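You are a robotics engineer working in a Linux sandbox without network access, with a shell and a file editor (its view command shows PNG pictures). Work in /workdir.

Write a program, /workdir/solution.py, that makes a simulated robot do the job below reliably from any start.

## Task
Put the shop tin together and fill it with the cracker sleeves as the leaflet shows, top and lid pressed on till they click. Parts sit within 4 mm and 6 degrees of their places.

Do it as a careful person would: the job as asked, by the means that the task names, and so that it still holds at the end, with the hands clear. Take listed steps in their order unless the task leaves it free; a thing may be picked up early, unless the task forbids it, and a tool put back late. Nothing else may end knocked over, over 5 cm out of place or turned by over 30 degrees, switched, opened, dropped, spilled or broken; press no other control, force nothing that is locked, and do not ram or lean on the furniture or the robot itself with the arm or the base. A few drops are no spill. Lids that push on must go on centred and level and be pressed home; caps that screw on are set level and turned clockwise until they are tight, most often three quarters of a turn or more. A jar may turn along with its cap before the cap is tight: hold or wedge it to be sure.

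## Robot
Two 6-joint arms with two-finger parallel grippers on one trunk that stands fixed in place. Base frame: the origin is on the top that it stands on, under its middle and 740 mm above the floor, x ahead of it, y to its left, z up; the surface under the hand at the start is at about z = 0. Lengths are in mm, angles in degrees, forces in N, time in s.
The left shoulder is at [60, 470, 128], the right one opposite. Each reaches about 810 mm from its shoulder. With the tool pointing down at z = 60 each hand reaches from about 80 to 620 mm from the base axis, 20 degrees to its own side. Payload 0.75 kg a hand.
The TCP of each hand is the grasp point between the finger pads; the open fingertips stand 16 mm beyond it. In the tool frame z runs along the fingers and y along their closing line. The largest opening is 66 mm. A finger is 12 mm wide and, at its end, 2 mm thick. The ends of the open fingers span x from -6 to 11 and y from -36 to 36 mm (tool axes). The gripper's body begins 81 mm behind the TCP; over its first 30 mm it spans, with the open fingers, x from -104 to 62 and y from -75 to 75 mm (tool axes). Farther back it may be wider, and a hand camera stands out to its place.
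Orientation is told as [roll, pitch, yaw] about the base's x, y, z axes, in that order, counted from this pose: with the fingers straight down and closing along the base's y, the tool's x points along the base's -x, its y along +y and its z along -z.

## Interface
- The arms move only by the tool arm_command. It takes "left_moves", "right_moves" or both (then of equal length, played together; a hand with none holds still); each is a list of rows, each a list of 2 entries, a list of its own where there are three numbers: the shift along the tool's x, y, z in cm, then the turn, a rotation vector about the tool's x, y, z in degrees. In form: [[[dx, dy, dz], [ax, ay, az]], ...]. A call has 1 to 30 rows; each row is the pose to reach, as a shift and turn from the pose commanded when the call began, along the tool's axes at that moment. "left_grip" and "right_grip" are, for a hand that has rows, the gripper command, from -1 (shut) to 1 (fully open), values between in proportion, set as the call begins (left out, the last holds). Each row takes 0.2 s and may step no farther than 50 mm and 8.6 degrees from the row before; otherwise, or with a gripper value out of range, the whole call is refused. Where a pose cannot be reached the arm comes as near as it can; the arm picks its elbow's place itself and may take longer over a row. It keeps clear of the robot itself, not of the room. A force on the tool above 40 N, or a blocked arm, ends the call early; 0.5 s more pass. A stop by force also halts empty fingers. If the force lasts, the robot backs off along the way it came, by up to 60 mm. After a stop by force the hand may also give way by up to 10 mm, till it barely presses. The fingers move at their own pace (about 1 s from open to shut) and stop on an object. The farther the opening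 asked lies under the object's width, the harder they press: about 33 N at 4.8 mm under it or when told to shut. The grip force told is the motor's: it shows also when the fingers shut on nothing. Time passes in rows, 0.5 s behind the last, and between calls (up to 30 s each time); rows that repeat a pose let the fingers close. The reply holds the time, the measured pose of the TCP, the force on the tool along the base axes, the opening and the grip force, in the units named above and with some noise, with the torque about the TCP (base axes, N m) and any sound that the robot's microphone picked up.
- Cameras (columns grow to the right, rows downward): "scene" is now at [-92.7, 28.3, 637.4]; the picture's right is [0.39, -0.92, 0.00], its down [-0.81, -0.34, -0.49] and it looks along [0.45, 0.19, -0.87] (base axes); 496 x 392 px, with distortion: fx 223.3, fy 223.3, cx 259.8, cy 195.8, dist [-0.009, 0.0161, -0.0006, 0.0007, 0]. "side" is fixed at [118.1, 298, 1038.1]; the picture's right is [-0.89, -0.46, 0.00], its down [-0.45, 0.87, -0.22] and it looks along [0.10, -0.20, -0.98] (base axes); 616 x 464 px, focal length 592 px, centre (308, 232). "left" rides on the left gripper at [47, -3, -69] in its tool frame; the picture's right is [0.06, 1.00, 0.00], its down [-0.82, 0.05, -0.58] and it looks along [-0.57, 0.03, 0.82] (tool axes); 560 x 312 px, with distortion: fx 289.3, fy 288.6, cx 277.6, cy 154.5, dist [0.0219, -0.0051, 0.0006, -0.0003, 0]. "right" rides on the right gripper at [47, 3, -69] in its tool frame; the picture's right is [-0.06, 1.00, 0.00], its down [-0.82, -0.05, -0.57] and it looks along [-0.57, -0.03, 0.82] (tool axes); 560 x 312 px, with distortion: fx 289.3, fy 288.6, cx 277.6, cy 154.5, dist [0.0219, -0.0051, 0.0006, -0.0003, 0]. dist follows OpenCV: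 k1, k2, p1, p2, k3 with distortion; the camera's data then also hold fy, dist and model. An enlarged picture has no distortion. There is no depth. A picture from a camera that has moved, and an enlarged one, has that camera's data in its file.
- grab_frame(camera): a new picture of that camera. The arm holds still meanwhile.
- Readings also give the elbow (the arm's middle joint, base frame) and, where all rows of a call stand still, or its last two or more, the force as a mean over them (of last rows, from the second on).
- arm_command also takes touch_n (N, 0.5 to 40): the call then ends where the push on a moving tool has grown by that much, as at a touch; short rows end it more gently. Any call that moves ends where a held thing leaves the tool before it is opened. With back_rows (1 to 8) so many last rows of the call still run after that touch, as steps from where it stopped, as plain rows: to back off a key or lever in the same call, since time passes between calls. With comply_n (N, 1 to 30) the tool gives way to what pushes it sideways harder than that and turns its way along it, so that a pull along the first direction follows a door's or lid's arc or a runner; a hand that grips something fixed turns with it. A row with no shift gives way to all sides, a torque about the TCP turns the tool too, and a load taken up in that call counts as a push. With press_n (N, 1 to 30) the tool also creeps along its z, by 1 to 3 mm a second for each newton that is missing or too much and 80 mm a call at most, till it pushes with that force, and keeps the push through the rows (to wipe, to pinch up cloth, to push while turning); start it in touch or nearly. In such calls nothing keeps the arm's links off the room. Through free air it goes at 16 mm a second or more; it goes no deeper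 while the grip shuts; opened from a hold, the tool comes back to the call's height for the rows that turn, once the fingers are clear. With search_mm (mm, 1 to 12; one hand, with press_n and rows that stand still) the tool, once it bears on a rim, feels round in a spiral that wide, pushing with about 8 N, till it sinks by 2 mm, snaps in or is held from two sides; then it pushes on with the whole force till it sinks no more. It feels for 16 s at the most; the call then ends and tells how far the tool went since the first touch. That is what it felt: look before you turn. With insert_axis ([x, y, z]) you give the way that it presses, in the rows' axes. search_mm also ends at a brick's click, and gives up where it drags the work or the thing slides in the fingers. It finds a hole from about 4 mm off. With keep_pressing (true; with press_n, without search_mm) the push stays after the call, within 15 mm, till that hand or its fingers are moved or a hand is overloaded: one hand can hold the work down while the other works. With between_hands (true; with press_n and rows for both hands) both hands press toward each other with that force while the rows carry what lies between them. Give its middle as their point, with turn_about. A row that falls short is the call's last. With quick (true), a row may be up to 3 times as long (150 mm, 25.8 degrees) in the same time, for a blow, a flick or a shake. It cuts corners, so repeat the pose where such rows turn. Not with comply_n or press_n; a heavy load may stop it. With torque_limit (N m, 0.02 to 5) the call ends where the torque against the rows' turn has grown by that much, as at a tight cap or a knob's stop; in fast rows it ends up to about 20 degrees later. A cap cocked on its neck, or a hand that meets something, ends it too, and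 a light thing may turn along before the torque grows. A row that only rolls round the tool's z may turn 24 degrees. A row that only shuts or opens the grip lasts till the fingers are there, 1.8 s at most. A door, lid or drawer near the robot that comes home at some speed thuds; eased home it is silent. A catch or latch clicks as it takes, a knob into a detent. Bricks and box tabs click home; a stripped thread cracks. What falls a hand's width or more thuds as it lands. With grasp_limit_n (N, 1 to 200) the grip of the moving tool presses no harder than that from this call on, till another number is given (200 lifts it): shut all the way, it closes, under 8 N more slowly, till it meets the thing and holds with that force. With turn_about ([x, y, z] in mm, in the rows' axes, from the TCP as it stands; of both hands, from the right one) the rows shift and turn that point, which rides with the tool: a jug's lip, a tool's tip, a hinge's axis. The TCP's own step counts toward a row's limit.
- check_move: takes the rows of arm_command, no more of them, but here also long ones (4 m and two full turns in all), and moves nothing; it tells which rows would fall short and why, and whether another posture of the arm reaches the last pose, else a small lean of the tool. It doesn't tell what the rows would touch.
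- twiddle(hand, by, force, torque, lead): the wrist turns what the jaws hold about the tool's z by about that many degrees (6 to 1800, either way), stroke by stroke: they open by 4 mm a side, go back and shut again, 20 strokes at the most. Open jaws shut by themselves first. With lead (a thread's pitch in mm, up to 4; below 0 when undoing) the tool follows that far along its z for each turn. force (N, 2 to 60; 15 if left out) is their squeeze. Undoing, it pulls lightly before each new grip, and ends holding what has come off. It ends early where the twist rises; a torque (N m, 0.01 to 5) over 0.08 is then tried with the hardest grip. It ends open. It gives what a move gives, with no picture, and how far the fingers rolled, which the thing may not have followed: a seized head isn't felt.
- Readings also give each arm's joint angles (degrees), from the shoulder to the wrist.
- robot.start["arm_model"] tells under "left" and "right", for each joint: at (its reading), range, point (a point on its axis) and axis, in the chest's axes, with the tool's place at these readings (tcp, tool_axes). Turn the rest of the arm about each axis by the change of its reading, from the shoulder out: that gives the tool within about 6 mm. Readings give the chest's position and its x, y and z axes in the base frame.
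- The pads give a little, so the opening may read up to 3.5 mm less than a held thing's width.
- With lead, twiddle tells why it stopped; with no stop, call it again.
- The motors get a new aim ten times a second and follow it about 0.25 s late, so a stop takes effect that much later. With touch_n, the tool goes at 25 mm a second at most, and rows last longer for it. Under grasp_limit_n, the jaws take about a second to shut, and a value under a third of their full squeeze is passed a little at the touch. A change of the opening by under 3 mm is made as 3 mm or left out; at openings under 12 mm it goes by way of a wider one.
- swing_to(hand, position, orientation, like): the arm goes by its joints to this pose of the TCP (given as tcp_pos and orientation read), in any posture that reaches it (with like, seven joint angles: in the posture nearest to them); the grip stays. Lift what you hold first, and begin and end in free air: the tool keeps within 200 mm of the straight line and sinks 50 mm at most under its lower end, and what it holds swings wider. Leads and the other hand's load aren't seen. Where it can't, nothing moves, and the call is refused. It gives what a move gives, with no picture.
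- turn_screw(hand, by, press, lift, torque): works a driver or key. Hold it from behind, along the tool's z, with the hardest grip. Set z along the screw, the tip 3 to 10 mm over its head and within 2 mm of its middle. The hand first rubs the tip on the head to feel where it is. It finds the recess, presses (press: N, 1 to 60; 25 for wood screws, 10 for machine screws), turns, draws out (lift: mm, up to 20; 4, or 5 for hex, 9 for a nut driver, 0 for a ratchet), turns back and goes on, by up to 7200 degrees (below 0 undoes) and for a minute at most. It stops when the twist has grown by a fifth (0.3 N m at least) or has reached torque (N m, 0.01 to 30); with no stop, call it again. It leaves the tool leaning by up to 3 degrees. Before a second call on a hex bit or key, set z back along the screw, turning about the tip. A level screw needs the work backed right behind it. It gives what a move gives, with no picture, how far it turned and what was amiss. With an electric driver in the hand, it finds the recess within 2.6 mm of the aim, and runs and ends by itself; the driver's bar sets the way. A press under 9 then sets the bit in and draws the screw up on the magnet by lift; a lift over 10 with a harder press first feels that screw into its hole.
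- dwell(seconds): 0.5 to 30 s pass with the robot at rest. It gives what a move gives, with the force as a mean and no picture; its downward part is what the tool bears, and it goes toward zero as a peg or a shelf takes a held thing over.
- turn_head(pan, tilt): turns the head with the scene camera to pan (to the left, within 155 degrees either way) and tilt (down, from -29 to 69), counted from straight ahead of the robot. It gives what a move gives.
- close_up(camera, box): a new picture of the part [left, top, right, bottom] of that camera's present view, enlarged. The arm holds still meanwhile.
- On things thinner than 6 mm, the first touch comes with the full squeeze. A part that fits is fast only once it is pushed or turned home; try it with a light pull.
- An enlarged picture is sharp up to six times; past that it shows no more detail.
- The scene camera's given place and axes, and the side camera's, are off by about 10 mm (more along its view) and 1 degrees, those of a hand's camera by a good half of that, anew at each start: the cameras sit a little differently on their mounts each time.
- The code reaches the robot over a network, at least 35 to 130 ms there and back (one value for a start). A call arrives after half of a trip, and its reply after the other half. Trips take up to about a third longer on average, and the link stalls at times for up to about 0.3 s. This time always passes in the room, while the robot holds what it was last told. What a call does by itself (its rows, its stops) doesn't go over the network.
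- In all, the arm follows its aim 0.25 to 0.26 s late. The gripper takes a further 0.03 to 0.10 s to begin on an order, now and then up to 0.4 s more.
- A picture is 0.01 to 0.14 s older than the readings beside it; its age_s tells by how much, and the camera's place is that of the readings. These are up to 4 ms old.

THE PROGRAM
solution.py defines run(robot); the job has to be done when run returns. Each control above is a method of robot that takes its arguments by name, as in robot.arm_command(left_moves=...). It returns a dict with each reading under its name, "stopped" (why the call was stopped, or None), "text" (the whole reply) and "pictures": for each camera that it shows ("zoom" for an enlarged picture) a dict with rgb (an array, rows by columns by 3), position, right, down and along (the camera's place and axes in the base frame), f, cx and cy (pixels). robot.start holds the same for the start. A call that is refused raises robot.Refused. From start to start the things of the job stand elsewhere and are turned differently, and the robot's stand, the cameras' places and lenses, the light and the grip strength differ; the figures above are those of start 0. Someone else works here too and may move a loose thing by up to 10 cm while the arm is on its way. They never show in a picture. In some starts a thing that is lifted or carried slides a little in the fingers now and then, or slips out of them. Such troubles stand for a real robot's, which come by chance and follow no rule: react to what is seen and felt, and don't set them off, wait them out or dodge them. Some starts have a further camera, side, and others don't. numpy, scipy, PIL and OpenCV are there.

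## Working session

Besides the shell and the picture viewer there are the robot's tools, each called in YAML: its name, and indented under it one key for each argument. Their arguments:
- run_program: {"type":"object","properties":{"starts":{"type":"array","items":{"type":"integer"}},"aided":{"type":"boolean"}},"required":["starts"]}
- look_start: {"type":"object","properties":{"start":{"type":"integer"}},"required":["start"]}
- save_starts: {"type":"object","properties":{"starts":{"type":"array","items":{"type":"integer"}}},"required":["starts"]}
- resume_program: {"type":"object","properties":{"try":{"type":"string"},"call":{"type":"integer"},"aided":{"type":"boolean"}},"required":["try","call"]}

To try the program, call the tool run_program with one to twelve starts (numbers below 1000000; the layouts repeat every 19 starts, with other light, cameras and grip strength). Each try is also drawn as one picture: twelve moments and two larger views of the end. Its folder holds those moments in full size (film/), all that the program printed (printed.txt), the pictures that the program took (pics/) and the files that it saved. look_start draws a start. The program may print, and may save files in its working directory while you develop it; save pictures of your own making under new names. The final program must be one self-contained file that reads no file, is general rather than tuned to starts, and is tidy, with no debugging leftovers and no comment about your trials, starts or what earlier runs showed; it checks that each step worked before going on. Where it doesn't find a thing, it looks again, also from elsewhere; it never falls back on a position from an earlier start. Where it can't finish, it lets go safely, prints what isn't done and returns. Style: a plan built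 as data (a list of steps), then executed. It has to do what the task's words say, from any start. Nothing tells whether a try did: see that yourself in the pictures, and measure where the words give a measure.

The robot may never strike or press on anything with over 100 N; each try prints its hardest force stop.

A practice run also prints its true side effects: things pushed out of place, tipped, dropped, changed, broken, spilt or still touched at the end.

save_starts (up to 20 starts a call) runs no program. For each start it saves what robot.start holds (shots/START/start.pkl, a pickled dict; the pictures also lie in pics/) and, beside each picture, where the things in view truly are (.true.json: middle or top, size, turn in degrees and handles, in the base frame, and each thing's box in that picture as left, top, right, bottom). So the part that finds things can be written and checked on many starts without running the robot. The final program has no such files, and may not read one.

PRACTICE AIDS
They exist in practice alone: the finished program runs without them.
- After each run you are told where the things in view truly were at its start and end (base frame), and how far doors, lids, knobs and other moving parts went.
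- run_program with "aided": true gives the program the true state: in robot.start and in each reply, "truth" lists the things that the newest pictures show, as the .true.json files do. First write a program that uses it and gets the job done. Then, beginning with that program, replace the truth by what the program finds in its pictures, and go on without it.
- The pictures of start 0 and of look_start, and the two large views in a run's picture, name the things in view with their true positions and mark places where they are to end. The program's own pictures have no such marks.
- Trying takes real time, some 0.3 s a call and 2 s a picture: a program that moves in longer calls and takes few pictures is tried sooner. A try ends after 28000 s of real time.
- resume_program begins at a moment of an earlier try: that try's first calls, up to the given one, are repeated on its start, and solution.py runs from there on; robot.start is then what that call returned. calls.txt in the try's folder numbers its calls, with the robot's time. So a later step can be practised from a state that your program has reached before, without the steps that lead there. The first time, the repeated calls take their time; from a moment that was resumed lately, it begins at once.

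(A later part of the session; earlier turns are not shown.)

```bash
cd /workdir && cat src/40_rig* src/50_bench*
```

```text
# ---------------------------------------------------------------- the robot


class Trouble(Exception):
    """A step did not go as it should."""


def require(condition, complaint):
    if not condition:
        raise Trouble(complaint)


class Link:
    """The robot's controls. Every reply brings the hands' readings and the count of clicks up to date."""

    def __init__(self, robot):
        self.robot, self.start = robot, robot.start
        self.hands, self.clicks = [], 0

    def __call__(self, control, **arguments):
        try:
            reply = getattr(self.robot, control)(**arguments)
        except self.robot.Refused as refusal:
            raise Trouble(f"{control} was refused: {refusal}") from None
        for hand in self.hands:
            if hand.name + "_tcp_pos" in reply:
                hand.note(reply)
        self.clicks += sum(str(reply.get("heard")).count(sound) for sound in ("snap", "click"))
        return reply


FULL_OPENING = 66.0
STILL = [[0, 0, 0], [0, 0, 0]]
# The joints trail their command, on the way down and on the way up, by their friction (degrees) and by their sag
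# (degrees for each mm that one degree lifts the gripper).
FRICTION = np.array([[-0.19, 0.04, -0.67, -0.12, -0.19, -0.18], [0.16, 0.49, 0.34, 0.17, 0.24, 0.15]])
SAG = np.array([[0, 0.29, 0.027, 0.29, 0.15, 0], [0, 0.086, 0.053, 0.3, 0.15, 0]])
TABLE = np.array(list(itertools.product(np.arange(0, 740, 7.0), np.arange(-480, 560, 7.0), [0])))
FURNITURE = [Box([-2000, -2000, -100], [2000, 2000, 0]), Drum(55, 0, 45, placed(25)),
             Balls(bar([25, 0, 0], [-161, 0, 600], 38), [[-110, 0, 640, 80]])]
CLUTTER = Box([0, -900, 0], [900, 900, 135])  # where things that are no part of the job may stand


@functools.lru_cache(maxsize=None)
def gripper(opening):
    """Spheres that fill the fingers, the rail, the cameras and the wrist, in the tool's axes."""
    parts, height = [], 1.6
    while height < 80:
        radius = max(0.75 + 0.225 * height, 1.6)
        half = 6 + 0.3 * height - radius
        for y in (-opening / 2 - radius, opening / 2 + radius):
            parts.append(bar([-half, y, 16 - height], [half, y, 16 - height], radius))
        height += 1.3 * radius
    parts += [bar([x, -60, -86], [x, 60, -86], 18) for x in (-16, 16)]
    parts += [bar([-40, y, -115], [-82, y, -115], 26) for y in (-8, 8)]
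    return np.vstack(parts + [[[54, 0, -80, 17]], bar([0, 0, -125], [0, 0, -200], 38)])


class Camera:
    """A camera, with the errors of its mount as far as they are known."""

    def __init__(self, link, name, doubt):
        self.link, self.name = link, name
        self.lens = link.start["pictures"][name]
        self.size = np.array(self.lens["rgb"].shape[1::-1])
        self.doubt, self.error = np.array(doubt, float), np.zeros(len(doubt))
        self.told = camera_pose(self.lens)
        self.white = None

    def corrected(self, told, error):
        return moved(told, error, told[:3, 3])

    def outlook(self):
        return View(self.lens, self.corrected(self.told, self.error))

    def shoot(self, points=None):
        """A new picture, enlarged to show the points."""
        low, high = np.zeros(2), self.size
        if points is not None:
            pixels = np.clip(self.outlook().project(points), 0, self.size)
            half = np.maximum(np.ptp(pixels, axis=0) / 2 + 6, self.size / 12)
            half = np.minimum(half, self.size / 2)
            middle = np.clip((pixels.min(0) + pixels.max(0)) / 2, half, self.size - half)
            low, high = middle - half, middle + half
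        picture = self.link("close_up", camera=self.name, box=[int(v) for v in (*low, *high)])["pictures"]["zoom"]
        self.told = camera_pose(picture)
        return Shot(picture, self.corrected(self.told, self.error), 1.0 if self.white is None else self.white)

    def balance(self, blockers):
        """Takes the commonest colour of the table in view as grey, once."""
        if self.white is not None:
            return
        shot = self.shoot()
        spots = TABLE[shot.inside(shot.project(TABLE)) & (TABLE[:, 0] < 480) & (abs(TABLE[:, 1]) < 330)]
        spots = spots[~cut_by(blockers, shot.pose[:3, 3], spots)]
        colours = np.log(shot.sample("smooth", shot.project(spots)) + 1)[::len(spots) // 600 + 1]
        tones = np.c_[colours[:, [0, 2]] - colours[:, [1]], colours[:, 1] / 4]
        alike = cdist(tones, tones) < 0.05
        self.white = np.exp(colours[alike[alike.sum(1).argmax()]].mean(0)) / 128


class Hand(Camera):
    """An arm with its gripper and camera. Its error is the camera mount's, followed by the joints' offsets."""

    def __init__(self, link, side):
        super().__init__(link, side, [6, 6, 7, 0.6, 0.6, 0.6, 1.5, 1, 1, 2.5, 2, 3])
        start = link.start
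        self.chain = Chain(start["arm_model"][side], frame(start["chest position"], np.array(start["chest axes"]).T))
        self.command = tool_pose(start[side + "_tcp_pos"], start[side + "_orientation"])
        self.mount = inv(self.command) @ self.told
        self.friction = FRICTION
        self.rest = self.chain.inverse(tool_pose(self.chain.points[1] * [1, 0.94, 0] + [170, 0, 300], [0, 0, 0]))[0][0]
        self.load = None
        self.note(start)

    def note(self, reply):
        self.reading = tool_pose(reply[self.name + "_tcp_pos"], reply[self.name + "_orientation"])
        self.told = self.reading @ self.mount
        self.opening = reply[self.name + "_opening"]

    @property
    def angles(self):
        return self.chain.inverse(self.reading)[0][0] + self.error[6:]

    @property
    def pose(self):
        return self.chain.forward(self.angles)[0]

    def true_mount(self, error):
        return moved(self.mount, error[:6], self.mount[:3, 3])

    def corrected(self, told, error):
        angles = self.chain.inverse(told @ inv(self.mount))[0][0]
        return self.chain.forward(angles + error[6:])[0] @ self.true_mount(error)

    def reach(self, poses):
        """Joint angles for the poses, and how far inside the arm's limits they lie."""
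        return self.chain.inverse(poses, self.error[6:])

    def body(self, angles=None, opening=None, load=True):
        """The arm, and what it holds, at one set of joint angles or at all of a stack."""
        tools, places = self.chain.forward(self.angles if angles is None else angles)
        parts = [balls_at(tools, gripper(round(self.opening if opening is None else opening))),
                 bar(places[2], places[4], 42), bar((places[1] + places[2]) / 2, places[2], 48)]
        if load and self.load:
            parts.append(balls_at(tools @ self.load.local, self.load.model.skin))
        return Balls(*parts)

    def send(self, poses, **options):
        """Commands the poses, one per row."""
        for first in range(0, len(poses), 20):
            steps = inv(self.command) @ np.array(poses[first:first + 20])
            rows = [[(step[:3, 3] / 10).tolist(), rotvec(step[:3, :3]).tolist()] for step in steps]
            reply = self.link("arm_command", **{self.name + "_moves": rows}, **options)
            self.command = poses[first:first + 20][-1]
            if reply["stopped"] or "out of reach" in reply["text"]:
                self.command = self.reading
                raise Trouble(f"the {self.name} arm was stopped: {reply['stopped'] or 'out of reach'}")

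    def relax(self):
        """Makes the command the pose that the arm is in, which ends any push."""
        pose = self.reading
        self.link("swing_to", hand=self.name, position=pose[:3, 3].tolist(), orientation=orientation_of(pose).tolist())
        self.command = pose

    def press(self, force):
        """Pushes straight down for a moment, and with more than the tool's own control gives by going deeper."""
        down = self.pose[:3, :3].T @ -UP
        if force <= 30:
            self.link("arm_command", **{self.name + "_moves": [STILL] * 12}, press_n=force, insert_axis=down.tolist())
        else:
            self.link("arm_command", **{self.name + "_moves": [[(0.4 * down).tolist(), [0, 0, 0]]] * 5})

    def lead(self, angles, way):
        """How far the command must lie from the joints for each to go down (-1), stand still (0) or go up (1)."""
        heights = (self.chain.forward(angles + np.eye(7, 6, -1))[0] @ [-20, 0, -110, 1])[:, 2]
        low, high = self.friction + SAG * (heights[1:] - heights[0])
        return (low + high) / 2 + way * (high - low) / 2

    def follow(self, goals, free=True, **options):
        """Takes the joints through the goals, each with its lead. In free air, what it lacks is learnt."""
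        place, way, poses = self.angles - self.error[6:], np.zeros(6), [self.command]
        for goal in np.reshape(goals, (-1, 6)) - self.error[6:]:
            moves = abs(goal - place) > 0.07
            way, place = np.where(moves, np.sign(goal - place), way), np.where(moves, goal, place)
            poses += list(between(poses[-1], self.chain.forward(place + self.lead(place, way))[0], 40, 6.5))
        self.send(poses[1:] + poses[-1:] * 3, **options)
        if free:
            short = np.clip(place + self.error[6:] - self.angles, -0.5, 0.5)
            self.friction = np.clip(self.friction + 0.2 * short * [way < 0, way > 0], FRICTION - 0.4, FRICTION + 0.4)

    def glide(self, pose, step=20.0, free=True):
        """Moves the tool in a straight line. Returns by how much it falls short."""
        angles, margin = self.reach(between(self.pose, pose, step, step / 5))
        require(margin.min() > 0 and abs(angles - self.angles).max() < 120, f"out of the {self.name} arm's reach")
        self.follow(angles, free)
        return pose[:3, 3] - self.pose[:3, 3]

    def settle(self, pose, tolerance=0.9, point=(0, 0, 0)):
        """Corrects until a point that rides with the tool is where it should be; its height matters least."""
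        for _ in range(12):
            if np.linalg.norm(twist_between(self.pose, pose, apply(pose, point)) * [1, 1, 0.4, 1, 1, 1]) < tolerance:
                return
            self.glide(pose)

    def grip(self, opening, **options):
        """Sets the jaws while the arm stands still."""
        value = float(np.clip(2 * opening / FULL_OPENING - 1, -1, 1))
        self.follow(self.angles, **{self.name + "_grip": value}, **options)

    def shut(self, force):
        """Shuts the jaws with no more than the given force, and waits until they rest."""
        self.grip(0, grasp_limit_n=force)
        for _ in range(10):
            before = self.opening
            self.link("dwell", seconds=0.5)
            if before - self.opening < 0.4:
                break

    def route(self, goal, solids, margin):
        """The legs, straight in the joints, of a way to the goal that keeps clear of the solids."""
        start = self.angles
        gap = min(self.body(end).clearance(solids) for end in (start, goal))
        margin = min(margin, 0.75 * gap - 0.5, gap - 0.5)
        clear = lambda a, b: self.body(self.leg(a, b, 12)).clearance(solids) >= margin
        if clear(start, goal):
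            return [goal]
        rng = np.random.default_rng(0)
        stops = start + rng.uniform(-0.1, 1.1, (600, 1)) * (goal - start) + rng.normal(size=(600, 6)) * 16
        stops = stops[self.reach(self.chain.forward(stops)[0])[1] > 3]
        stops = stops[(abs(stops - self.reach(self.chain.forward(stops)[0])[0]) < 1).all(1)]
        length = np.linalg.norm(stops - start, axis=1) + np.linalg.norm(stops - goal, axis=1)
        out, back = [], []
        for stop in stops[np.argsort(length)]:
            if self.body(stop).clearance(solids) > margin + 5:
                leaves, arrives = clear(start, stop), clear(stop, goal)
                if leaves and arrives:
                    return [stop, goal]
                out += [stop] * int(leaves)
                back += [stop] * int(arrives)
        for first, second in itertools.product(out[:12], back[:12]):
            if clear(first, second):
                return [first, second, goal]
        raise Trouble(f"no free way for the {self.name} arm")

    def leg(self, start, end, step):
        """Joint angles along a straight leg, with about the given step of the tool between them."""
        tools = self.chain.forward(np.linspace(start, end, 9))[0]
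        sweep = np.linalg.norm(np.diff(tools[:, :3, 3], axis=0), axis=1).max()
        turn = np.linalg.norm(rotvec(np.swapaxes(tools[:-1, :3, :3], 1, 2) @ tools[1:, :3, :3]), axis=1).max()
        return np.linspace(start, end, int(8 * max(sweep, 6 * turn) / step) + 2)[1:]

    def travel(self, goal, solids, margin=22.0):
        if min(self.body(end).clearance([CLUTTER]) for end in (self.angles, goal)) > margin:
            solids = solids + [CLUTTER]
        for stop in self.route(goal, solids, margin):
            self.follow(self.leg(self.angles, stop, 34))

    def viewpoints(self, target, distances, elevations):
        """Joint angles, in no order, at which the camera looks at the target."""
        rng = np.random.default_rng(0)
        azimuth, elevation, roll, distance = rng.uniform(*zip((-180, 180), elevations, (-100, 100), distances),
                                                         (4000, 4)).T
        axes = Rotation.from_euler("ZXZ", np.c_[azimuth, -90 - elevation, roll], degrees=True).as_matrix()
        cameras = frame(target - distance[:, None] * axes[:, :, 2], axes)
        angles, margin = self.reach(cameras @ inv(self.true_mount(self.error)))
        return angles[(margin > 7) & (abs(angles[:, 3]) < 75)]

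# ---------------------------------------------------------------- what stands on the table

AREA = Box([100, -380, 0], [700, 480, 130]).corners
LOOKOUTS = [(330, 130, 0), (480, 30, 0), (200, 30, 0), (330, 340, 0)]


class Thing:
    """A thing on the table, or on a carrier: the block, the tin or a hand."""

    def __init__(self, name, model, local=None, carrier=None):
        self.name, self.model, self.local, self.carrier = name, model, local, carrier
        self.lost = local is None
        self.home, self.seat, self.clicks = (local, carrier), None, 0

    @property
    def pose(self):
        return self.carrier.pose @ self.local if self.carrier else self.local

    def put(self, pose, carrier):
        self.carrier, self.local = carrier, inv(carrier.pose) @ pose if carrier else pose

    def extent(self, margin):
        return Box(self.model.bounds.low - margin, self.model.bounds.high + margin, self.pose).corners


def score_of(found):
    return found.score


def on_table(shift, turn):
    return freedom([shift, shift, 0], [0, 0, turn])


class Bench:
    """The robot and all that it knows of the table."""

    def __init__(self, robot):
        self.link = Link(robot)
        self.scene = Camera(self.link, "scene", [8, 8, 10, 0.8, 0.8, 0.8])
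        self.hands = self.link.hands = [Hand(self.link, "left"), Hand(self.link, "right")]
        self.tin, self.leaflet, self.block = Thing("tin", TIN), Thing("leaflet", LEAFLET), Thing("block", BLOCK)
        self.things, self.overview = [self.tin, self.leaflet], None

    def present(self, *left_out):
        return [thing for thing in self.things
                if thing not in left_out and not thing.lost and not getattr(thing.carrier, "lost", False)]

    def other(self, hand):
        return self.hands[hand is self.hands[0]]

    def riders(self, thing):
        return [other for other in self.things if other.carrier is thing and not other.lost]

    def solids(self, *left_out):
        """Everything that an arm could hit, without the given things and arms."""
        standing = [thing for thing in self.present(*left_out) if thing.carrier not in self.hands]
        return (FURNITURE + [hand.body() for hand in self.hands if hand not in left_out]
                + [solid for thing in standing for solid in thing.model.at(thing.pose)])

    def blockers(self, *left_out):
        """Everything that can hide a thing from a camera, without the given things and arms."""
        opaque = [thing for thing in self.present(*left_out) if not thing.model.clear]
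        return (FURNITURE[1:] + [hand.body(load=False) for hand in self.hands if hand not in left_out]
                + [solid for thing in opaque for solid in thing.model.at(thing.pose)])

    def pause(self, seconds=0.5):
        self.link("dwell", seconds=seconds)

    def park(self, *hands):
        for hand in hands:
            if abs(hand.angles - hand.rest).max() > 4:
                hand.travel(hand.rest, self.solids(hand))

    def picture(self, thing, cameras, margin=14):
        """A new, enlarged shot of the thing from each camera."""
        shots = [camera.shoot(thing.extent(margin)) for camera in cameras]
        for shot in shots:
            shot.blockers = self.blockers(thing)
        return shots

    def measure(self, thing, cameras, spread, margin=14):
        return fit(self.picture(thing, cameras, margin), thing.model, thing.pose, spread)

    def find(self, thing, camera, shot):
        """Looks for a lost thing where it was last and where the shot suggests, each time enlarged."""
        model, before = thing.model, thing.local
        shot.blockers = self.blockers()
        parts = [(model, np.eye(4))] + [(rider.model, rider.local) for rider in self.riders(thing)
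                                        if rider.model.colour in TINTS]
        claimed = [solid for other in self.present() if other.model.colour in [part.colour for part, _ in parts]
                   for solid in other.model.at(other.pose)]
        last = [] if before is None else [(0.3, placed(*before[:2, 3], 0, yaw_of(before)))]
        best, doubt = (model.enough, None), max(8, model.bounds.high[:2].max() / 9)
        thing.lost = False
        for merit, guess in itertools.islice(itertools.chain(last, search(shot, parts, TABLE, model.yaws, claimed)), 7):
            thing.local = turned_like(guess, before, model.period)
            thing.local = self.measure(thing, [camera], on_table(doubt, 6), 4 * doubt).pose
            found = self.measure(thing, [camera], on_table(2, 2))
            note("cand", thing.name, camera.name, merit, found.score, found.count, found.pose[:2, 3], yaw_of(found.pose))
            if found.count > 25 and found.score > model.sure and found.score + merit > best[0]:
                best = (found.score + merit, found.pose)
            if best[0] > model.enough + 0.2:
                break
        thing.lost = best[1] is None
        thing.local = before if thing.lost else best[1]
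        if before is None and not thing.lost and thing in (self.tin, self.block):
            group = [thing] + self.riders(thing)
            shot = camera.shoot(np.vstack([part.extent(14) for part in group]))
            shot.blockers = self.blockers(*group)
            self.orient(thing, [shot])

    def orient(self, thing, shots):
        """Of the turns that look much alike, takes the one in which the tin's windows or the block's plates fit."""
        poses = [thing.pose @ placed(yaw=yaw) for yaw in range(0, 360, thing.model.period)]
        parts = [(rider.model, rider.local) for rider in self.riders(thing)] or [(WINDOWS, np.eye(4))]
        scores = [sum(fit(shots, model, pose @ local, freedom(1, 0.5)).score for model, local in parts)
                  for pose in poses]
        note("orient", thing.name, np.array(scores))
        thing.local = poses[np.argmax(scores)]

    def seek(self, wanted):
        """Looks for lost things from the head, and with the hands' cameras while any of the wanted is missing."""
        self.find_lost(self.scene, self.overview)
        for (x, y, z), hand in itertools.product(LOOKOUTS, self.hands):
            if not any(thing.lost for thing in wanted):
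                break
            solids = self.solids(hand) + [CLUTTER]
            views = hand.viewpoints(np.array([x, y * np.sign(hand.chain.points[1, 1]), z]), (340, 420), (50, 85))
            views = [view for view in views[:200] if hand.body(view).clearance(solids, 60) > 50]
            if views and not hand.load:
                hand.grip(FULL_OPENING)
                hand.travel(min(views, key=lambda view: np.linalg.norm(view - hand.rest)), solids, 40)
                self.pause()
                hand.balance(self.blockers())
                self.find_lost(hand, hand.shoot())
                self.park(hand)

    def find_lost(self, camera, shot):
        """Goes over the lost things until no more are found: each find may explain why another is partly hidden."""
        missing = None
        while missing != (missing := [thing for thing in self.things if thing.lost]):
            for thing in missing:
                if thing.home[1] is self.block:
                    self.find_in_slot(thing, camera)
                else:
                    self.find(thing, camera, shot)

    def find_in_slot(self, thing, camera):
        """Looks whether a plate is back in its slot, where it may lean and stand aside."""
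        if not self.block.lost:
            thing.local, thing.carrier = thing.home
            found = self.measure(thing, [camera], freedom([8, 0.7, 0.5], [2.5, 0, 0.5], thing.pose[:3, :3]), 30)
            note("slot", thing.name, found.score, found.count)
            thing.lost = found.score < thing.model.sure
            thing.put(found.pose, self.block)

    def review(self):
        """Takes a new overview, and counts as lost whatever no longer looks as it did in the last one."""
        earlier, self.overview = self.overview, self.scene.shoot(AREA)
        for thing in self.present(self.leaflet):
            if earlier and thing.carrier is None:
                points = apply(thing.pose, thing.model.cloud)
                then, now = (np.log(shot.sample("smooth", shot.project(points)) + 8) for shot in (earlier, self.overview))
                thing.lost = (abs(now - then).max(1) > 0.3).mean() > 0.15
                note("changed", thing.name, (abs(now - then).max(1) > 0.3).mean(), only=thing.lost)

    def look_round(self, step):
        for hand in self.hands:
            hand.relax()
        self.park(*self.hands)
        self.link("turn_head", pan=0, tilt=55)
        self.pause()
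        self.scene.balance(self.blockers())
        self.review()
        self.seek([self.tin])
        require(not self.tin.lost, "the tin is nowhere to be seen")

    def take_stock(self, step):
        if self.block not in self.things:
            loose = ["top", "lid"] + ["pink sleeve", "green sleeve"] * 2
            self.things += [self.block] + [Thing(name, KINDS[name].model) for name in loose]
            self.things += [Thing(name, KINDS[name].model, placed(0, y, 12), self.block)
                            for name, y in zip(["pane"] * 3 + ["white divider", "brown divider"], SLOTS)]
        self.overview, self.leaflet.lost = None, True
        self.review()
        self.seek([thing for thing in self.things if thing is not self.leaflet])


def turned_like(pose, earlier, period):
    """The pose, turned by whole periods to face as nearly as it can the way of the earlier one."""
    if earlier is None:
        return pose
    return pose @ placed(yaw=period * round(wrap(yaw_of(earlier) - yaw_of(pose)) / period))
```

```bash
cd /workdir && cat src/55_cal* src/60_choose*
```

```text
# ---------------------------------------------------------------- calibration


class Sighting:
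    """The tin's pose as a camera saw it, and how that depends on the camera's errors."""

    def __init__(self, camera, shot, found):
        self.camera, self.told, self.shot, self.score = camera, camera.told, shot, found.score
        self.relative = inv(shot.pose) @ found.pose
        doubt = np.linalg.inv(found.information + 1e-3 * np.eye(6)) + np.diag([0.25] * 3 + [0.06] * 3) ** 2
        self.weight = np.linalg.cholesky(np.linalg.inv(doubt)).T
        nudged = [self.miss(camera.error + 0.01 * nudge, found.pose) for nudge in np.eye(len(camera.error))]
        self.slopes = (np.array(nudged) - self.miss(camera.error, found.pose)).T / 0.01

    def miss(self, error, tin):
        return self.weight @ twist_between(self.camera.corrected(self.told, error) @ self.relative, tin, tin[:3, 3])


def varied(postures, count):
    """Postures that differ as much as can be, beginning with a middling one."""
    scaled = np.array(postures) * [2, 2, 1.5, 1, 1.5, 0.6]
    chosen = [cdist(scaled, [scaled.mean(0)]).argmin()]
    while len(chosen) < count:
        chosen.append(cdist(scaled, scaled[chosen]).min(1).argmax())
    return [postures[k] for k in chosen]


class CalibratedBench(Bench):
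    def sight_tin(self, camera):
        """Where the camera sees the tin, whatever its own errors are."""
        shot, = self.picture(self.tin, [camera], 35)
        guess = self.tin.pose
        spots = TABLE[np.linalg.norm(TABLE - guess[:3, 3], axis=1) < 50]
        found = fit([shot], TIN, guess, freedom(4, 2), apply(guess, [0, 0, 80]))
        for _, rough in itertools.islice(search(shot, [(TIN, np.eye(4))], spots, [yaw_of(guess)]), 1):
            if found.score < 0.45:
                found = max(found, fit([shot], TIN, rough, freedom(7, 3), apply(rough, [0, 0, 80])), key=score_of)
        return Sighting(camera, shot, fit([shot], TIN, found.pose, freedom(2, 1), apply(found.pose, [0, 0, 80])))

    def adjust(self, sightings):
        """Finds the errors of cameras and joints, and the tin's place, with which the sightings agree best."""
        cameras = [self.scene] + self.hands
        splits = np.cumsum([3] + [len(camera.doubt) for camera in cameras])[:-1]
        doubt = np.concatenate([[1e3] * 3] + [camera.doubt for camera in cameras])
        slopes = np.zeros((len(sightings), 6, len(doubt)))
        for rows, sighting in zip(slopes, sightings):
            first = splits[cameras.index(sighting.camera)]
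            rows[:, :3] = sighting.weight[:, [0, 1, 5]]
            rows[:, first:first + sighting.slopes.shape[1]] = sighting.slopes
        for _ in range(3):
            values = np.concatenate([[0] * 3] + [camera.error for camera in cameras])
            misses = np.array([sighting.miss(sighting.camera.error, self.tin.pose) for sighting in sightings])
            trust = np.ones(len(sightings))
            for _ in range(8):
                normal = np.einsum("s,sri,srj->ij", trust, slopes, slopes) + np.diag(doubt ** -2.0)
                step = -np.linalg.solve(normal, np.einsum("s,sri,sr->i", trust, slopes, misses) + values / doubt ** 2)
                left = np.linalg.norm(misses + slopes @ step, axis=1)
                trust = 1 / (1 + (left / 4) ** 2)
            (x, y, yaw), *errors = np.split(values + step, splits)
            self.tin.local = moved(self.tin.pose, np.array([x, y, 0, 0, 0, yaw]), self.tin.pose[:3, 3])
            for camera, error in zip(cameras, errors):
                camera.error = error
        return left

    def calibrate(self, step):
        """Looks at the tin from many postures of each arm, to learn where hands and cameras truly are."""
        self.review()
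        self.seek([self.tin])
        require(not self.tin.lost, "the tin is nowhere to be seen")
        sightings = [self.sight_tin(self.scene)]
        for hand in self.hands:
            solids = self.solids(hand) + [CLUTTER]
            views = hand.viewpoints(apply(self.tin.pose, [0, 0, 70]), (240, 340), (35, 78))[:300]
            views = varied([view for view in views if hand.body(view).clearance(solids, 70) > 55], 10)
            good = 0
            for view in views[:1] + sorted(views[1:6], key=lambda angles: angles[5]) + views[6:]:
                hand.travel(view, solids, 40)
                hand.balance(self.blockers())
                sighting = self.sight_tin(hand)
                if sighting.score > 0.36:
                    sightings.append(sighting)
                    misses = self.adjust(sightings)
                    good = sum(miss < 6 for miss, sighting in zip(misses, sightings) if sighting.camera is hand)
                if good == 6:
                    break
            self.park(hand)
            again = self.sight_tin(self.scene)
            note("calib", hand.name, good, hand.error, np.linalg.norm(again.miss(self.scene.error, self.tin.pose)))
            require(np.linalg.norm(again.miss(self.scene.error, self.tin.pose)) < 10, "the tin has been moved")
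            require(good >= 4, f"the {hand.name} camera does not make out the tin")
        note("misses", misses, [round(s.score, 2) for s in sightings], self.scene.error)
        for sighting in sightings:
            sighting.shot.pose = self.tin.pose @ inv(sighting.relative)
        self.orient(self.tin, [sighting.shot for sighting in sightings])

# ---------------------------------------------------------------- choosing arm and grasp

Choice = collections.namedtuple("Choice", "cost hand thing grasp opening")
BACK_OFF = 70.0


def raised(pose, height):
    return placed(z=height) @ pose


def backed(pose, distance):
    return pose @ placed(z=-distance)


def lean(tools):
    """The angle of tool poses from straight down."""
    return np.degrees(np.arccos(np.clip(-tools[..., 2, 2], -1, 1)))


def strain(hand, *stations, spare=3):
    """How near its limits the arm comes along the stations (infinite beyond them), for stacks of poses."""
    angles, margin = (np.array(values) for values in zip(*(hand.reach(poses) for poses in stations)))
    margin = np.where(np.ptp(angles, axis=0).max(1) < 90, margin.min(0), 0)
    cost = np.where(margin > spare, 0.5 * np.maximum(14 - margin, 0), np.inf)
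    return (cost + abs(angles[0] - hand.rest) @ [0, 0, 0, 0.02, 0, 0.006]).reshape(stations[0].shape[:-2])


def room(hand, pose, opening, solids):
    """The gap round the open hand at a pose and on its way back from there."""
    angles = hand.reach([backed(pose, distance) for distance in (0, 8, 20, 40)])[0]
    return hand.body(angles, opening, load=False).clearance(solids, 12)


def least_drop(hand, kind, place, solids):
    """How far above its seat the part must be let go for the fingers to stay clear."""
    for drop in np.arange(0, 40, 2.0):
        if room(hand, raised(place, drop), kind.release, solids) > 2:
            return drop
    return np.inf


def placings(bench, hand, step, grasps, spare=3):
    """The step's seat in each of its turns, and the tool's pose and the arm's strain for each seat and grasp."""
    kind = KINDS[step.kind]
    seats = np.array([step.seat @ placed(yaw=yaw) for yaw in kind.turns])
    places = (bench.tin.pose @ seats)[:, None] @ grasps
    hovers = raised(places, kind.hover - step.seat[2, 3])
    return seats, places, strain(hand, places, hovers, backed(places, 50), spare=spare)


def choose_grasp(bench, things, step):
    """The easiest way to take one of the things and put it in the step's seat, or None.

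    In the tin, where there is little room, a thing is taken higher up and with the jaws less wide.
    """
    kind = KINDS[step.kind]
    opening, rises = (kind.release, (0, 4, 8, 12, 16)) if things[0].carrier is bench.tin else (kind.opening, (0,))
    grasps = np.concatenate([raised(kind.grasps, rise) for rise in rises])
    grasps = grasps[grasps[:, 2, 3] + 16 * grasps[:, 2, 2] < kind.model.height - 7]
    awkward = lean(grasps) / 8 + abs(grasps[:, 0, 3]) * (kind.model is PANE) / 15
    awkward += (grasps[:, 2, 3] - grasps[0, 2, 3]) / 3
    solids, others = bench.solids(*bench.hands), bench.solids(*bench.hands, *things)
    best = Choice(np.inf, *[None] * 4)
    for hand in bench.hands:
        _, places, placing = placings(bench, hand, step, grasps)
        drops = {}
        for thing in things:
            picks, rooms = thing.pose @ grasps, {}
            costs = placing + awkward + strain(hand, picks, backed(picks, BACK_OFF), raised(picks, 70))
            for seat, grasp in zip(*np.unravel_index(np.argsort(costs, axis=None), costs.shape)):
                if costs[seat, grasp] >= best.cost:
                    break
                if grasp not in rooms:
                    rooms[grasp] = room(hand, picks[grasp], opening, solids)
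                cost = costs[seat, grasp] + (max(7 - rooms[grasp], 0) if rooms[grasp] > 1 else np.inf)
                if cost >= best.cost:
                    continue
                key = (np.round(places[seat, grasp], 2) + 0.0).tobytes()
                if key not in drops:
                    drops[key] = least_drop(hand, kind, places[seat, grasp], others)
                cost += drops[key] / 4
                if cost < best.cost:
                    best = Choice(cost, hand, thing, grasps[grasp], opening)
    return best if best.hand else None


def choose_seat(bench, hand, step):
    """The easiest turn of the step's seat for the part as the hand holds it, or None."""
    seats, places, costs = placings(bench, hand, step, inv(hand.load.local), spare=1)
    solids = bench.solids(*bench.hands)
    costs = [cost + least_drop(hand, KINDS[step.kind], place, solids) / 4 if np.isfinite(cost) else cost
             for place, cost in zip(places[:, 0], costs[:, 0])]
    return seats[np.argmin(costs)] if np.isfinite(min(costs)) else None


def choose_press(bench, thing):
    """The hand, and the tool's pose on the thing, with which it is pressed most easily."""
    poses = thing.pose @ PRESSES[thing.name][0]
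    costs = np.array([strain(hand, poses, raised(poses, 45), raised(poses, -25)) + lean(poses) / 6
                      for hand in bench.hands])
    require(np.isfinite(costs.min()), f"neither arm can press on the {thing.name}")
    side, pose = np.unravel_index(costs.argmin(), costs.shape)
    return bench.hands[side], PRESSES[thing.name][0][pose]
```

```bash
cd /workdir && cat src/70_job*; cat logwrap.py
```

```text
# ---------------------------------------------------------------- the job

ATTEMPTS = 5
UNGUIDED = np.array([1, 0, 1, 0, 1, 0])  # the ways in which shutting jaws leave a thing as it stands
# Where a part does not go in, the aim is shifted a little each time, in the axes of its seat.
NUDGES = [(0, 0), (0, 0), (1.2, 0.8), (-1.2, -0.8), (-1.2, 0.8), (1.2, -0.8)]


def holds(hand):
    low, high = KINDS[hand.load.name].held
    return low < hand.opening < high


def best_fit(shots, model, guess, narrow, wide, pivot=None):
    """The fit near the guess, unless one with more freedom is plainly better."""
    near, far = fit(shots, model, guess, narrow, pivot), fit(shots, model, guess, wide, pivot)
    far = fit(shots, model, far.pose, narrow, pivot)
    return far if far.score > max(1.09 * near.score, near.score + 0.035) else near


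class Job(CalibratedBench):
    def carry_out(self, step):
        """Tries a step, from a safe state each time, and tells whether it is done."""
        self.nudges = itertools.cycle(NUDGES)
        for self.attempt in range(ATTEMPTS):
            try:
                if self.attempt:
                    self.recover()
                getattr(self, step.action)(step)
                return True
            except (Trouble, ValueError, IndexError) as trouble:
                print(f"While trying to {step.what}: {trouble}.")
                note_error(trouble)
        return False

    def recover(self):
        """Frees the hands from whatever they touch and parks them. A part that is still held stays in the hand."""
        self.pause(1.0)
        for hand in self.hands:
            hand.relax()
            if hand.load and not holds(hand):
                hand.load.put(hand.load.pose, None)
                hand.load.lost, hand.load = True, None
            if hand.load:
                self.lift(hand)
            elif hand.body().clearance([CLUTTER]) < 40:
                hand.grip(hand.opening + 8)
                self.back_off(hand)
        self.park(*self.hands)

    def finish(self):
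        """Puts down what is still held and clears the hands away."""
        for hand in self.hands:
            for action in [self.recover] + [functools.partial(self.put_back, hand)] * 2 * bool(hand.load):
                with contextlib.suppress(Trouble):
                    action()

    def fit_in(self, step):
        """Takes a part of the step's kind, sets it in its seat and checks it there."""
        if any(thing.seat is step.seat for thing in self.things):
            return
        self.review()
        free = [thing for thing in self.things if thing.name == step.kind and thing.seat is None]
        self.seek([self.tin] + free + [thing.carrier for thing in free if thing.carrier is self.block])
        require(not self.tin.lost, "the tin is nowhere to be seen")
        hand = next((hand for hand in self.hands if hand.load), None)
        if hand is None:
            free = [thing for thing in free if thing in self.present()]
            require(free, f"no {step.kind} is to be seen")
            choice = choose_grasp(self, [thing for thing in free if thing.carrier is self.tin] or free, step)
            require(choice, f"neither arm can bring the {step.kind} to its seat")
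            hand = self.take(choice)
        seat = choose_seat(self, hand, step)
        if seat is None:
            self.put_back(hand)
            raise Trouble(f"the {step.kind} cannot be brought to its seat in this grip")
        thing, watcher = hand.load, self.other(hand)
        self.insert(hand, watcher, seat)
        self.let_go(hand, self.tin.pose @ seat, self.tin)
        self.park(hand)
        self.check(step, thing, [self.scene, watcher])
        thing.seat = step.seat
        self.park(*self.hands)

    def take(self, choice):
        """Looks at the thing once more from close by, grips it and lifts it clear."""
        hand, thing, kind = choice.hand, choice.thing, KINDS[choice.thing.name]
        note("take", thing.name, hand.name, "lean", lean(choice.grasp), "cost", choice.cost)
        hand.grip(FULL_OPENING)
        hand.travel(hand.reach(backed(thing.pose @ choice.grasp, BACK_OFF))[0][0], self.solids(hand))
        for _ in range(2):
            self.pause()
            self.confirm(thing.carrier or thing, [hand, self.scene])
            pick = thing.pose @ choice.grasp
            hand.grip(choice.opening)
            hand.settle(backed(pick, 34), 1.5)
        require(np.linalg.norm(hand.glide(pick, 10, free=False)) < 8, f"the fingers ran into the {thing.name}")
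        hand.settle(pick)
        hand.shut(kind.squeeze)
        if thing.carrier is not self.tin:
            thing.home = (thing.local, thing.carrier)
        askew = twist_between(inv(choice.grasp), inv(hand.pose) @ thing.pose, np.zeros(3))
        thing.local = moved(inv(choice.grasp), askew * UNGUIDED, np.zeros(3))
        thing.carrier, thing.clicks, hand.load = hand, self.link.clicks, thing
        require(holds(hand), f"the fingers missed the {thing.name}")
        self.lift(hand)
        require(holds(hand), f"the {thing.name} slipped out")
        return hand

    def confirm(self, thing, cameras):
        """Refines the place of a thing on the table; it is lost if it is no longer there."""
        found = self.measure(thing, cameras, on_table(3, 2), 22)
        note("confirm", thing.name, found.score, found.count, twist_between(thing.pose, found.pose, thing.pose[:3, 3])[[0, 1, 5]], truth=thing)
        thing.lost = found.score < thing.model.sure
        require(not thing.lost, f"the {thing.name} is not where it was")
        thing.local = found.pose

    def lift(self, hand):
        """Raises the load straight up, to above all that stands on the table or as high as the arm reaches."""
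        start, foot = hand.pose, hand.load.model.corners(hand.load.pose)[:, 2].min()
        poses = (raised(start, height) for height in np.arange(10, 180 - foot, 10))
        poses = list(itertools.takewhile(lambda pose: hand.reach(pose)[1][0] > 2, poses))
        if poses:
            hand.glide(poses[:3][-1], 8, free=False)
            hand.glide(poses[-1])

    def back_off(self, hand):
        """Draws the open fingers back along their length."""
        start = hand.pose
        for distance, step in ((20, 6), (45, 20), (60, 20)):
            if hand.reach(backed(start, distance))[1][0] > 1:
                hand.glide(backed(start, distance), step, free=False)

    def let_go(self, hand, pose, carrier):
        hand.grip(KINDS[hand.load.name].release)
        self.pause()
        hand.load.put(pose, carrier)
        hand.load = None
        self.back_off(hand)
        self.pause()

    def put_back(self, hand):
        """Sets the load down where it was taken from."""
        if hand.load:
            local, carrier = hand.load.home
            pose = carrier.pose @ local if carrier else local
            tool = pose @ inv(hand.load.local)
            hand.travel(hand.reach(raised(tool, 45))[0][0], self.solids(hand))
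            hand.settle(raised(tool, 28))
            self.lower(hand, tool, 8)
            self.let_go(hand, pose, carrier)
            self.park(hand)

    def lower(self, hand, goal, step):
        """Lowers the tool step by step from right above the goal, until it is there or something holds it up."""
        for pose in between(raised(goal, (hand.pose - goal)[2, 3]), goal, step, 3):
            short = hand.glide(pose, 4, free=False)
            if short[2] < -7.5:
                note("held up", short, "left", (hand.pose - goal)[2, 3])
                return

    def post(self, watcher, thing, pose):
        """Brings a free hand to where its camera tells most about the thing, held or standing in the given pose."""
        hand = self.other(watcher)
        sweep = [hand.angles]
        if hand.load:
            tool = pose @ inv(thing.local)
            sweep = hand.reach([tool, raised(tool, 25), raised(tool, -50), backed(raised(tool, -50), 60)])[0]
        solids = self.solids(*self.hands) + [hand.body(np.array(sweep)), CLUTTER]
        blockers = self.blockers(thing, *self.hands) + [hand.body(sweep[0], load=False)]
        target, elevations = (5, (27, 55)) if hand.load else (0.8 * thing.model.height, (35, 75))

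        def knowledge(view):
            seen = sight(view, thing.model, pose)
            slopes = slopes_about(seen.points, seen.push, pose[:3, 3])
            return slopes.T @ slopes

        known = np.eye(6) / 9 + 0.5 * knowledge(View(self.scene.lens, self.scene.outlook().pose, blockers))
        views = watcher.viewpoints(apply(pose, target * UP), (230, 330), elevations)
        rated = []
        for view in views[np.argsort(np.linalg.norm(views - watcher.rest, axis=1))][:400]:
            body = watcher.body(view, FULL_OPENING)
            if body.clearance(solids, 50) > 40:
                eye = watcher.chain.forward(view)[0] @ watcher.true_mount(watcher.error)
                doubt = np.diag(np.linalg.inv(known + knowledge(View(watcher.lens, eye, blockers + [body]))))
                rated.append((doubt @ [1, 1, 0.3, 1, 1, 1], view))
                if len(rated) == 60:
                    break
        require(rated, f"the {watcher.name} camera finds no place to watch from")
        watcher.grip(FULL_OPENING)
        watcher.travel(min(rated, key=lambda entry: entry[0])[1], self.solids(watcher), 30)

    def watch(self, hand, watcher):
        """Measures where the tin is, and how the part lies in the fingers."""
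        self.pause()
        thing, tool, cameras = hand.load, hand.pose, [watcher, self.scene]
        require(holds(hand), f"the {thing.name} slipped out")
        self.confirm(self.tin, cameras)
        sway = np.array(KINDS[thing.name].sway)
        found = best_fit(self.picture(thing, cameras + [hand] * (hand.opening > 40), 20), thing.model, thing.pose,
                         freedom([2.5, 1.2, 2.5], sway, tool[:3, :3]),
                         freedom([6, 1.5, 8], sway + [0.6, 4.5, 0.6], tool[:3, :3]), tool[:3, 3])
        note("watch", thing.name, found.score, found.count, twist_between(thing.pose, found.pose, thing.pose[:3, 3]), "z", found.pose[2, 3], "open", hand.opening, truth=thing)
        require(found.score > 0.6 * thing.model.sure, f"the {thing.name} is not to be made out in the hand")
        thing.put(found.pose, hand)

    def insert(self, hand, watcher, seat):
        """Lines the load up over its seat by sight, enters it and lowers it as far as the fingers can go."""
        thing, kind, floor = hand.load, KINDS[hand.load.name], seat[2, 3]
        aim = seat @ placed(*next(self.nudges))
        over = lambda height: raised(self.tin.pose @ aim, height - floor)
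        tool = lambda height: over(height) @ inv(thing.local)
        hand.travel(hand.reach(tool(kind.hover))[0][0], self.solids(hand))
        self.post(watcher, thing, over(kind.entry + 6))
        self.watch(hand, watcher)
        hand.settle(tool(kind.hover), 2.0, thing.local[:3, 3])
        for _ in range(4):
            for _ in range(3):
                hand.settle(tool(kind.entry + 6), point=thing.local[:3, 3])
                self.watch(hand, watcher)
                if np.linalg.norm((thing.pose - over(0))[:2, 3]) < 2.5:
                    break
            hand.settle(tool(kind.entry + 6), point=thing.local[:3, 3])
            self.lower(hand, tool(max(kind.entry - 24, floor - 2)), 8)
            self.watch(hand, watcher)
            miss = (thing.pose - over(0))[:2, 3]
            if thing.pose[2, 3] < max(kind.entry - 14, floor + 4) and np.linalg.norm(miss) < 4.5:
                break
            note("not in", miss, thing.pose[2, 3])
            aim = seat @ placed(*next(self.nudges))
            hand.glide(raised(hand.pose, kind.entry + 8 - thing.pose[2, 3]), 6, free=False)
        else:
            raise Trouble(f"the {thing.name} does not enter")
        if thing.pose[2, 3] > floor + 4:
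            drop = least_drop(hand, kind, tool(floor), self.solids(*self.hands))
            require(np.isfinite(drop), f"the fingers have no room beside the {thing.name}")
            self.lower(hand, tool(floor + drop + 1), 14)
            note("down", "drop", drop, "left", thing.pose[2, 3] - floor - drop)
            require(thing.pose[2, 3] < floor + drop + 9, f"the {thing.name} sticks on its way down")
            if kind.loose:
                hand.settle(tool(floor + drop + 2), point=thing.local[:3, 3])

    def check(self, step, thing, cameras):
        """Makes sure by sight that a part sits where it was set; in doubt, each hand takes a closer look.

        A loose part near the limit is rather set anew.
        """
        loose, seat, middle = KINDS[step.kind].loose, thing.pose, apply(thing.pose, thing.model.height / 2 * UP)
        narrow = freedom([3, 3, 1.5], 0) if loose else freedom(1.2, 0.7)
        wide = freedom([1, 1, 8], 0.5) if thing.model.clear else freedom([4, 4, 12], 3)
        shots = self.picture(thing, cameras, 25)
        for hand in self.hands + [None]:
            found = best_fit(shots, thing.model, seat, narrow, wide, middle)
            miss = twist_between(seat, found.pose, middle)
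            aside = np.linalg.norm(miss[:2])
            seated = max(aside, abs(miss[2])) < 4.5 and np.linalg.norm(miss[3:]) < 6
            note("check", thing.name, found.score, found.count, miss, len(shots), truth=thing)
            if hand is None or seated and found.score > thing.model.sure:
                break
            self.park(self.other(hand))
            self.post(hand, thing, seat)
            self.pause()
            shots += self.picture(thing, [hand], 25)
        thing.lost = found.score < 0.7 * thing.model.sure
        require(not thing.lost, f"the {thing.name} is not to be seen in its seat")
        thing.put(found.pose if loose or not seated else seat, self.tin)
        require(seated, f"the {thing.name} does not sit in its seat")
        require(not (loose and aside > 3.2 and self.attempt < 2 and choose_grasp(self, [thing], step)),
                f"the {thing.name} stands {aside:.1f} mm aside")

    def press_on(self, step):
        """Sets a part on the tin and presses on its middle, harder and harder, until it clicks."""
        self.fit_in(step)
        thing = next(thing for thing in self.things if thing.seat is step.seat)
        if self.link.clicks > thing.clicks:
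            return
        hand, place = choose_press(self, thing)
        note("press", hand.name, lean(place))
        hand.grip(PRESSES[thing.name][1])
        hand.travel(hand.reach(raised(thing.pose @ place, 45))[0][0], self.solids(hand))
        self.pause()
        self.confirm(self.tin, [hand, self.scene])
        pose = thing.pose @ place
        hand.settle(raised(pose, 28))
        self.lower(hand, raised(pose, -4), 7)
        for force in (10, 18, 24, 30, 33, 36, 39):
            if self.link.clicks > thing.clicks or (hand.pose - pose)[2, 3] < -12:
                break
            hand.press(force)
            note("pressed", force, (hand.pose - pose)[:3, 3], self.link.clicks - thing.clicks, truth=thing)
        hand.relax()
        hand.grip(44)
        hand.glide(raised(hand.pose, 40), 10, free=False)
        self.park(hand)
        if self.link.clicks == thing.clicks:
            thing.seat = None
            raise Trouble(f"the {thing.name} does not click")
        self.check(step, thing, [self.scene])
        self.park(*self.hands)


def run(robot):
    job, steps = Job(robot), list(PLAN)
    while steps and job.carry_out(steps[0]):
        steps.pop(0)
    if steps:
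        job.finish()
    for step in steps:
        print(f"Not done: {step.what}.")
    print("The job is not finished." if steps else "The tin is put together, filled and closed.")

import pickle as _pickle, time as _time, traceback as _tb
class Logged:
    def __init__(s,robot):
        s.r=robot; s.start=robot.start; s.Refused=robot.Refused; s.log=[]; s.n=0; s.truth={}; s.clock=0
        s.log.append((0,'start',{},s.strip(robot.start),0))
    def strip(s,r):
        s.clock=r.get('clock',s.clock); s.truth=r.get('truth',s.truth)
        if r.get('heard') or r.get('stopped'): note('!!',r.get('heard'),r.get('stopped'))
        r=dict(r); r['pictures']={c:{k:v for k,v in p.items() if k!='rgb'} for c,p in r.get('pictures',{}).items()}; return r
    def save(s): _pickle.dump(s.log,open('log.pkl','wb')); _pickle.dump(FITS,open('fits.pkl','wb')); _pickle.dump(STATES,open('states.pkl','wb'))
    def __getattr__(s,name):
        def call(**kw):
            s.n+=1; t=_time.time()
            try: r=getattr(s.r,name)(**kw)
            except s.Refused as e:
                s.log.append((s.n,name,kw,{'refused':str(e)},0)); raise
            s.log.append((s.n,name,kw,s.strip(r),_time.time()-t)); return r
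        return call
FITS=[];STATES={};R=None
def _dump(solids): return [('balls',s.balls.astype('f2')) if isinstance(s,Balls) else ('drum' if isinstance(s,Drum) else 'box',s.low,s.high,s.pose) for s in solids]
_shoot=Camera.shoot
def _shoot2(self,*a,**k):
    sh=_shoot(self,*a,**k); sh.tag=(R.n,self.name,np.ones(3) if self.white is None else self.white.copy()); return sh
Camera.shoot=_shoot2
_fit=fit
def fit(shots,model,guess,spread,pivot=None,**k):
    F=_fit(shots,model,guess,spread,pivot,**k)
    for s in shots:
        if getattr(s,'dumped',(None,))[0] is not s.blockers: s.dumped=(s.blockers,_dump(s.blockers))
    FITS.append(dict(shots=[(s.tag,s.pose,s.dumped[1]) for s in shots],model=([n for n,v in globals().items() if v is model]+['?'])[0],guess=guess,spread=spread,pivot=pivot,fit=tuple(F)))
    return F
_out=open('out.txt','w')
NAMES={'blue shop tin':('tin',TIN),'clear pane':('pane',PANE),'white divider':('white divider',WHITE),'brown divider':('brown divider',BROWN),'green cracker sleeve':('green sleeve',GREEN),'pink cracker sleeve':('pink sleeve',PINK),'blue tin top':('top',TOP),'red tin lid':('lid',LID),'slotted block':('block',BLOCK)}
def _fmt(v):
    if isinstance(v,np.ndarray): return '['+' '.join('%g'%x for x in v.round(1 if abs(v).max()>1.0 or len(v)==6 else 2).ravel()+0.)+']'
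    return '%g'%round(float(v),2) if isinstance(v,(float,np.floating)) else str(v)
def note(*a,truth=None,only=True):
    if not only: return
    a=list(a)
    if truth is not None and R.truth:
        mid=apply(truth.pose,[0,0,truth.model.height/2])
        c=[t for t in R.truth if NAMES.get(t['name'],[0])[0]==truth.name]
        if c:
            t=min(c,key=lambda t:np.linalg.norm(t['centre']-mid)); a+=['T-',t['centre']-mid,'tilt',t['tilt']]
    _out.write('%d/%d f%d '%(R.n if R else 0,R.clock if R else 0,len(FITS)-1)+' '.join(map(_fmt,a))+'\n');_out.flush()
def note_error(e): note('TROUBLE',e if isinstance(e,Trouble) else _tb.format_exc())
def _state(j):
    ref=lambda c:None if c is None else (j.things+j.hands).index(c)
    seat=lambda t:next((k for k,s in enumerate(PLAN) if s.seat is t.seat and t.seat is not None),None)
    return dict(n=R.n,clicks=j.link.clicks,things=[(t.name,t.local,ref(t.carrier),t.lost,(t.home[0],ref(t.home[1])),seat(t),t.clicks) for t in j.things],
      cams=[(c.error.copy(),c.white,getattr(c,'friction',np.zeros(1)).copy(),getattr(c,'command',None)) for c in [j.scene]+j.hands])
_carry=Job.carry_out
def _carry2(j,step):
    k=[s is step for s in PLAN].index(True); STATES[k]=_state(j); note('== %d'%k,step.what,'real',round(_time.time()-T0))
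    if k==1 and LEAF and not j.leaflet.lost: j.scene.shoot(j.leaflet.extent(-10))
    if k>=STOP: return False
    return _carry(j,step)
Job.carry_out=_carry2
STOP=99;LEAF=True;BLOB=None
_run=run
def run(robot):
    global R,T0
    T0=_time.time();R=Logged(robot)
    try:
        if not BLOB: return _run(R)
        import base64
        start,st,first=_pickle.loads(base64.b64decode(BLOB))
        for c,p in start['pictures'].items(): p['rgb']=np.zeros((392,496,3) if c=='scene' else (312,560,3))
        R.start=start;R.n=st['n'];j=Job(R)
        j.things=[j.tin,j.leaflet,j.block][:len(st['things'])]+[Thing(t[0],KINDS[t[0]].model) for t in st['things'][3:]]
        ref=lambda c:None if c is None else (j.things+j.hands)[c]
        for t,(n,l,c,lost,home,seat,clicks) in zip(j.things,st['things']):
            t.local,t.carrier,t.lost,t.home,t.seat,t.clicks=l,ref(c),lost,(home[0],ref(home[1])),None if seat is None else PLAN[seat].seat,clicks
        for c,v in zip([j.scene]+j.hands,st['cams']):
            c.error,c.white=v[:2]
            if v[3] is not None: c.friction,c.command=v[2:4]
        j.link.clicks=st['clicks'];j.pause();j.scene.shoot()
        if 'go' in globals(): return go(j)
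        for step in PLAN[first:]:
            if not j.carry_out(step): return j.finish()
    finally: R.save()
def _where(j,t,tag):
    j.scene.shoot(j.tin.extent(30))
    tin=[x for x in R.truth if x['name']=='blue shop tin']
    if tin:
        T=inv(placed(*tin[0]['centre'][:2],0,tin[0]['yaw']));mid=apply(t.pose,[0,0,63])
        c=min([x for x in R.truth if 'sleeve' in x['name']],key=lambda x:np.linalg.norm(x['centre']-mid))
        note(tag,'true',apply(T,c['centre']),'tilt',c['tilt'],'est',apply(inv(j.tin.pose),mid),tilt_of(t.pose))
_let=Job.let_go
def _let2(j,hand,pose,carrier):
    t=hand.load
    if 'sleeve' not in t.name or not R.truth: return _let(j,hand,pose,carrier)
    _where(j,t,'release');_let(j,hand,pose,carrier);_where(j,t,'released')
Job.let_go=_let2
```

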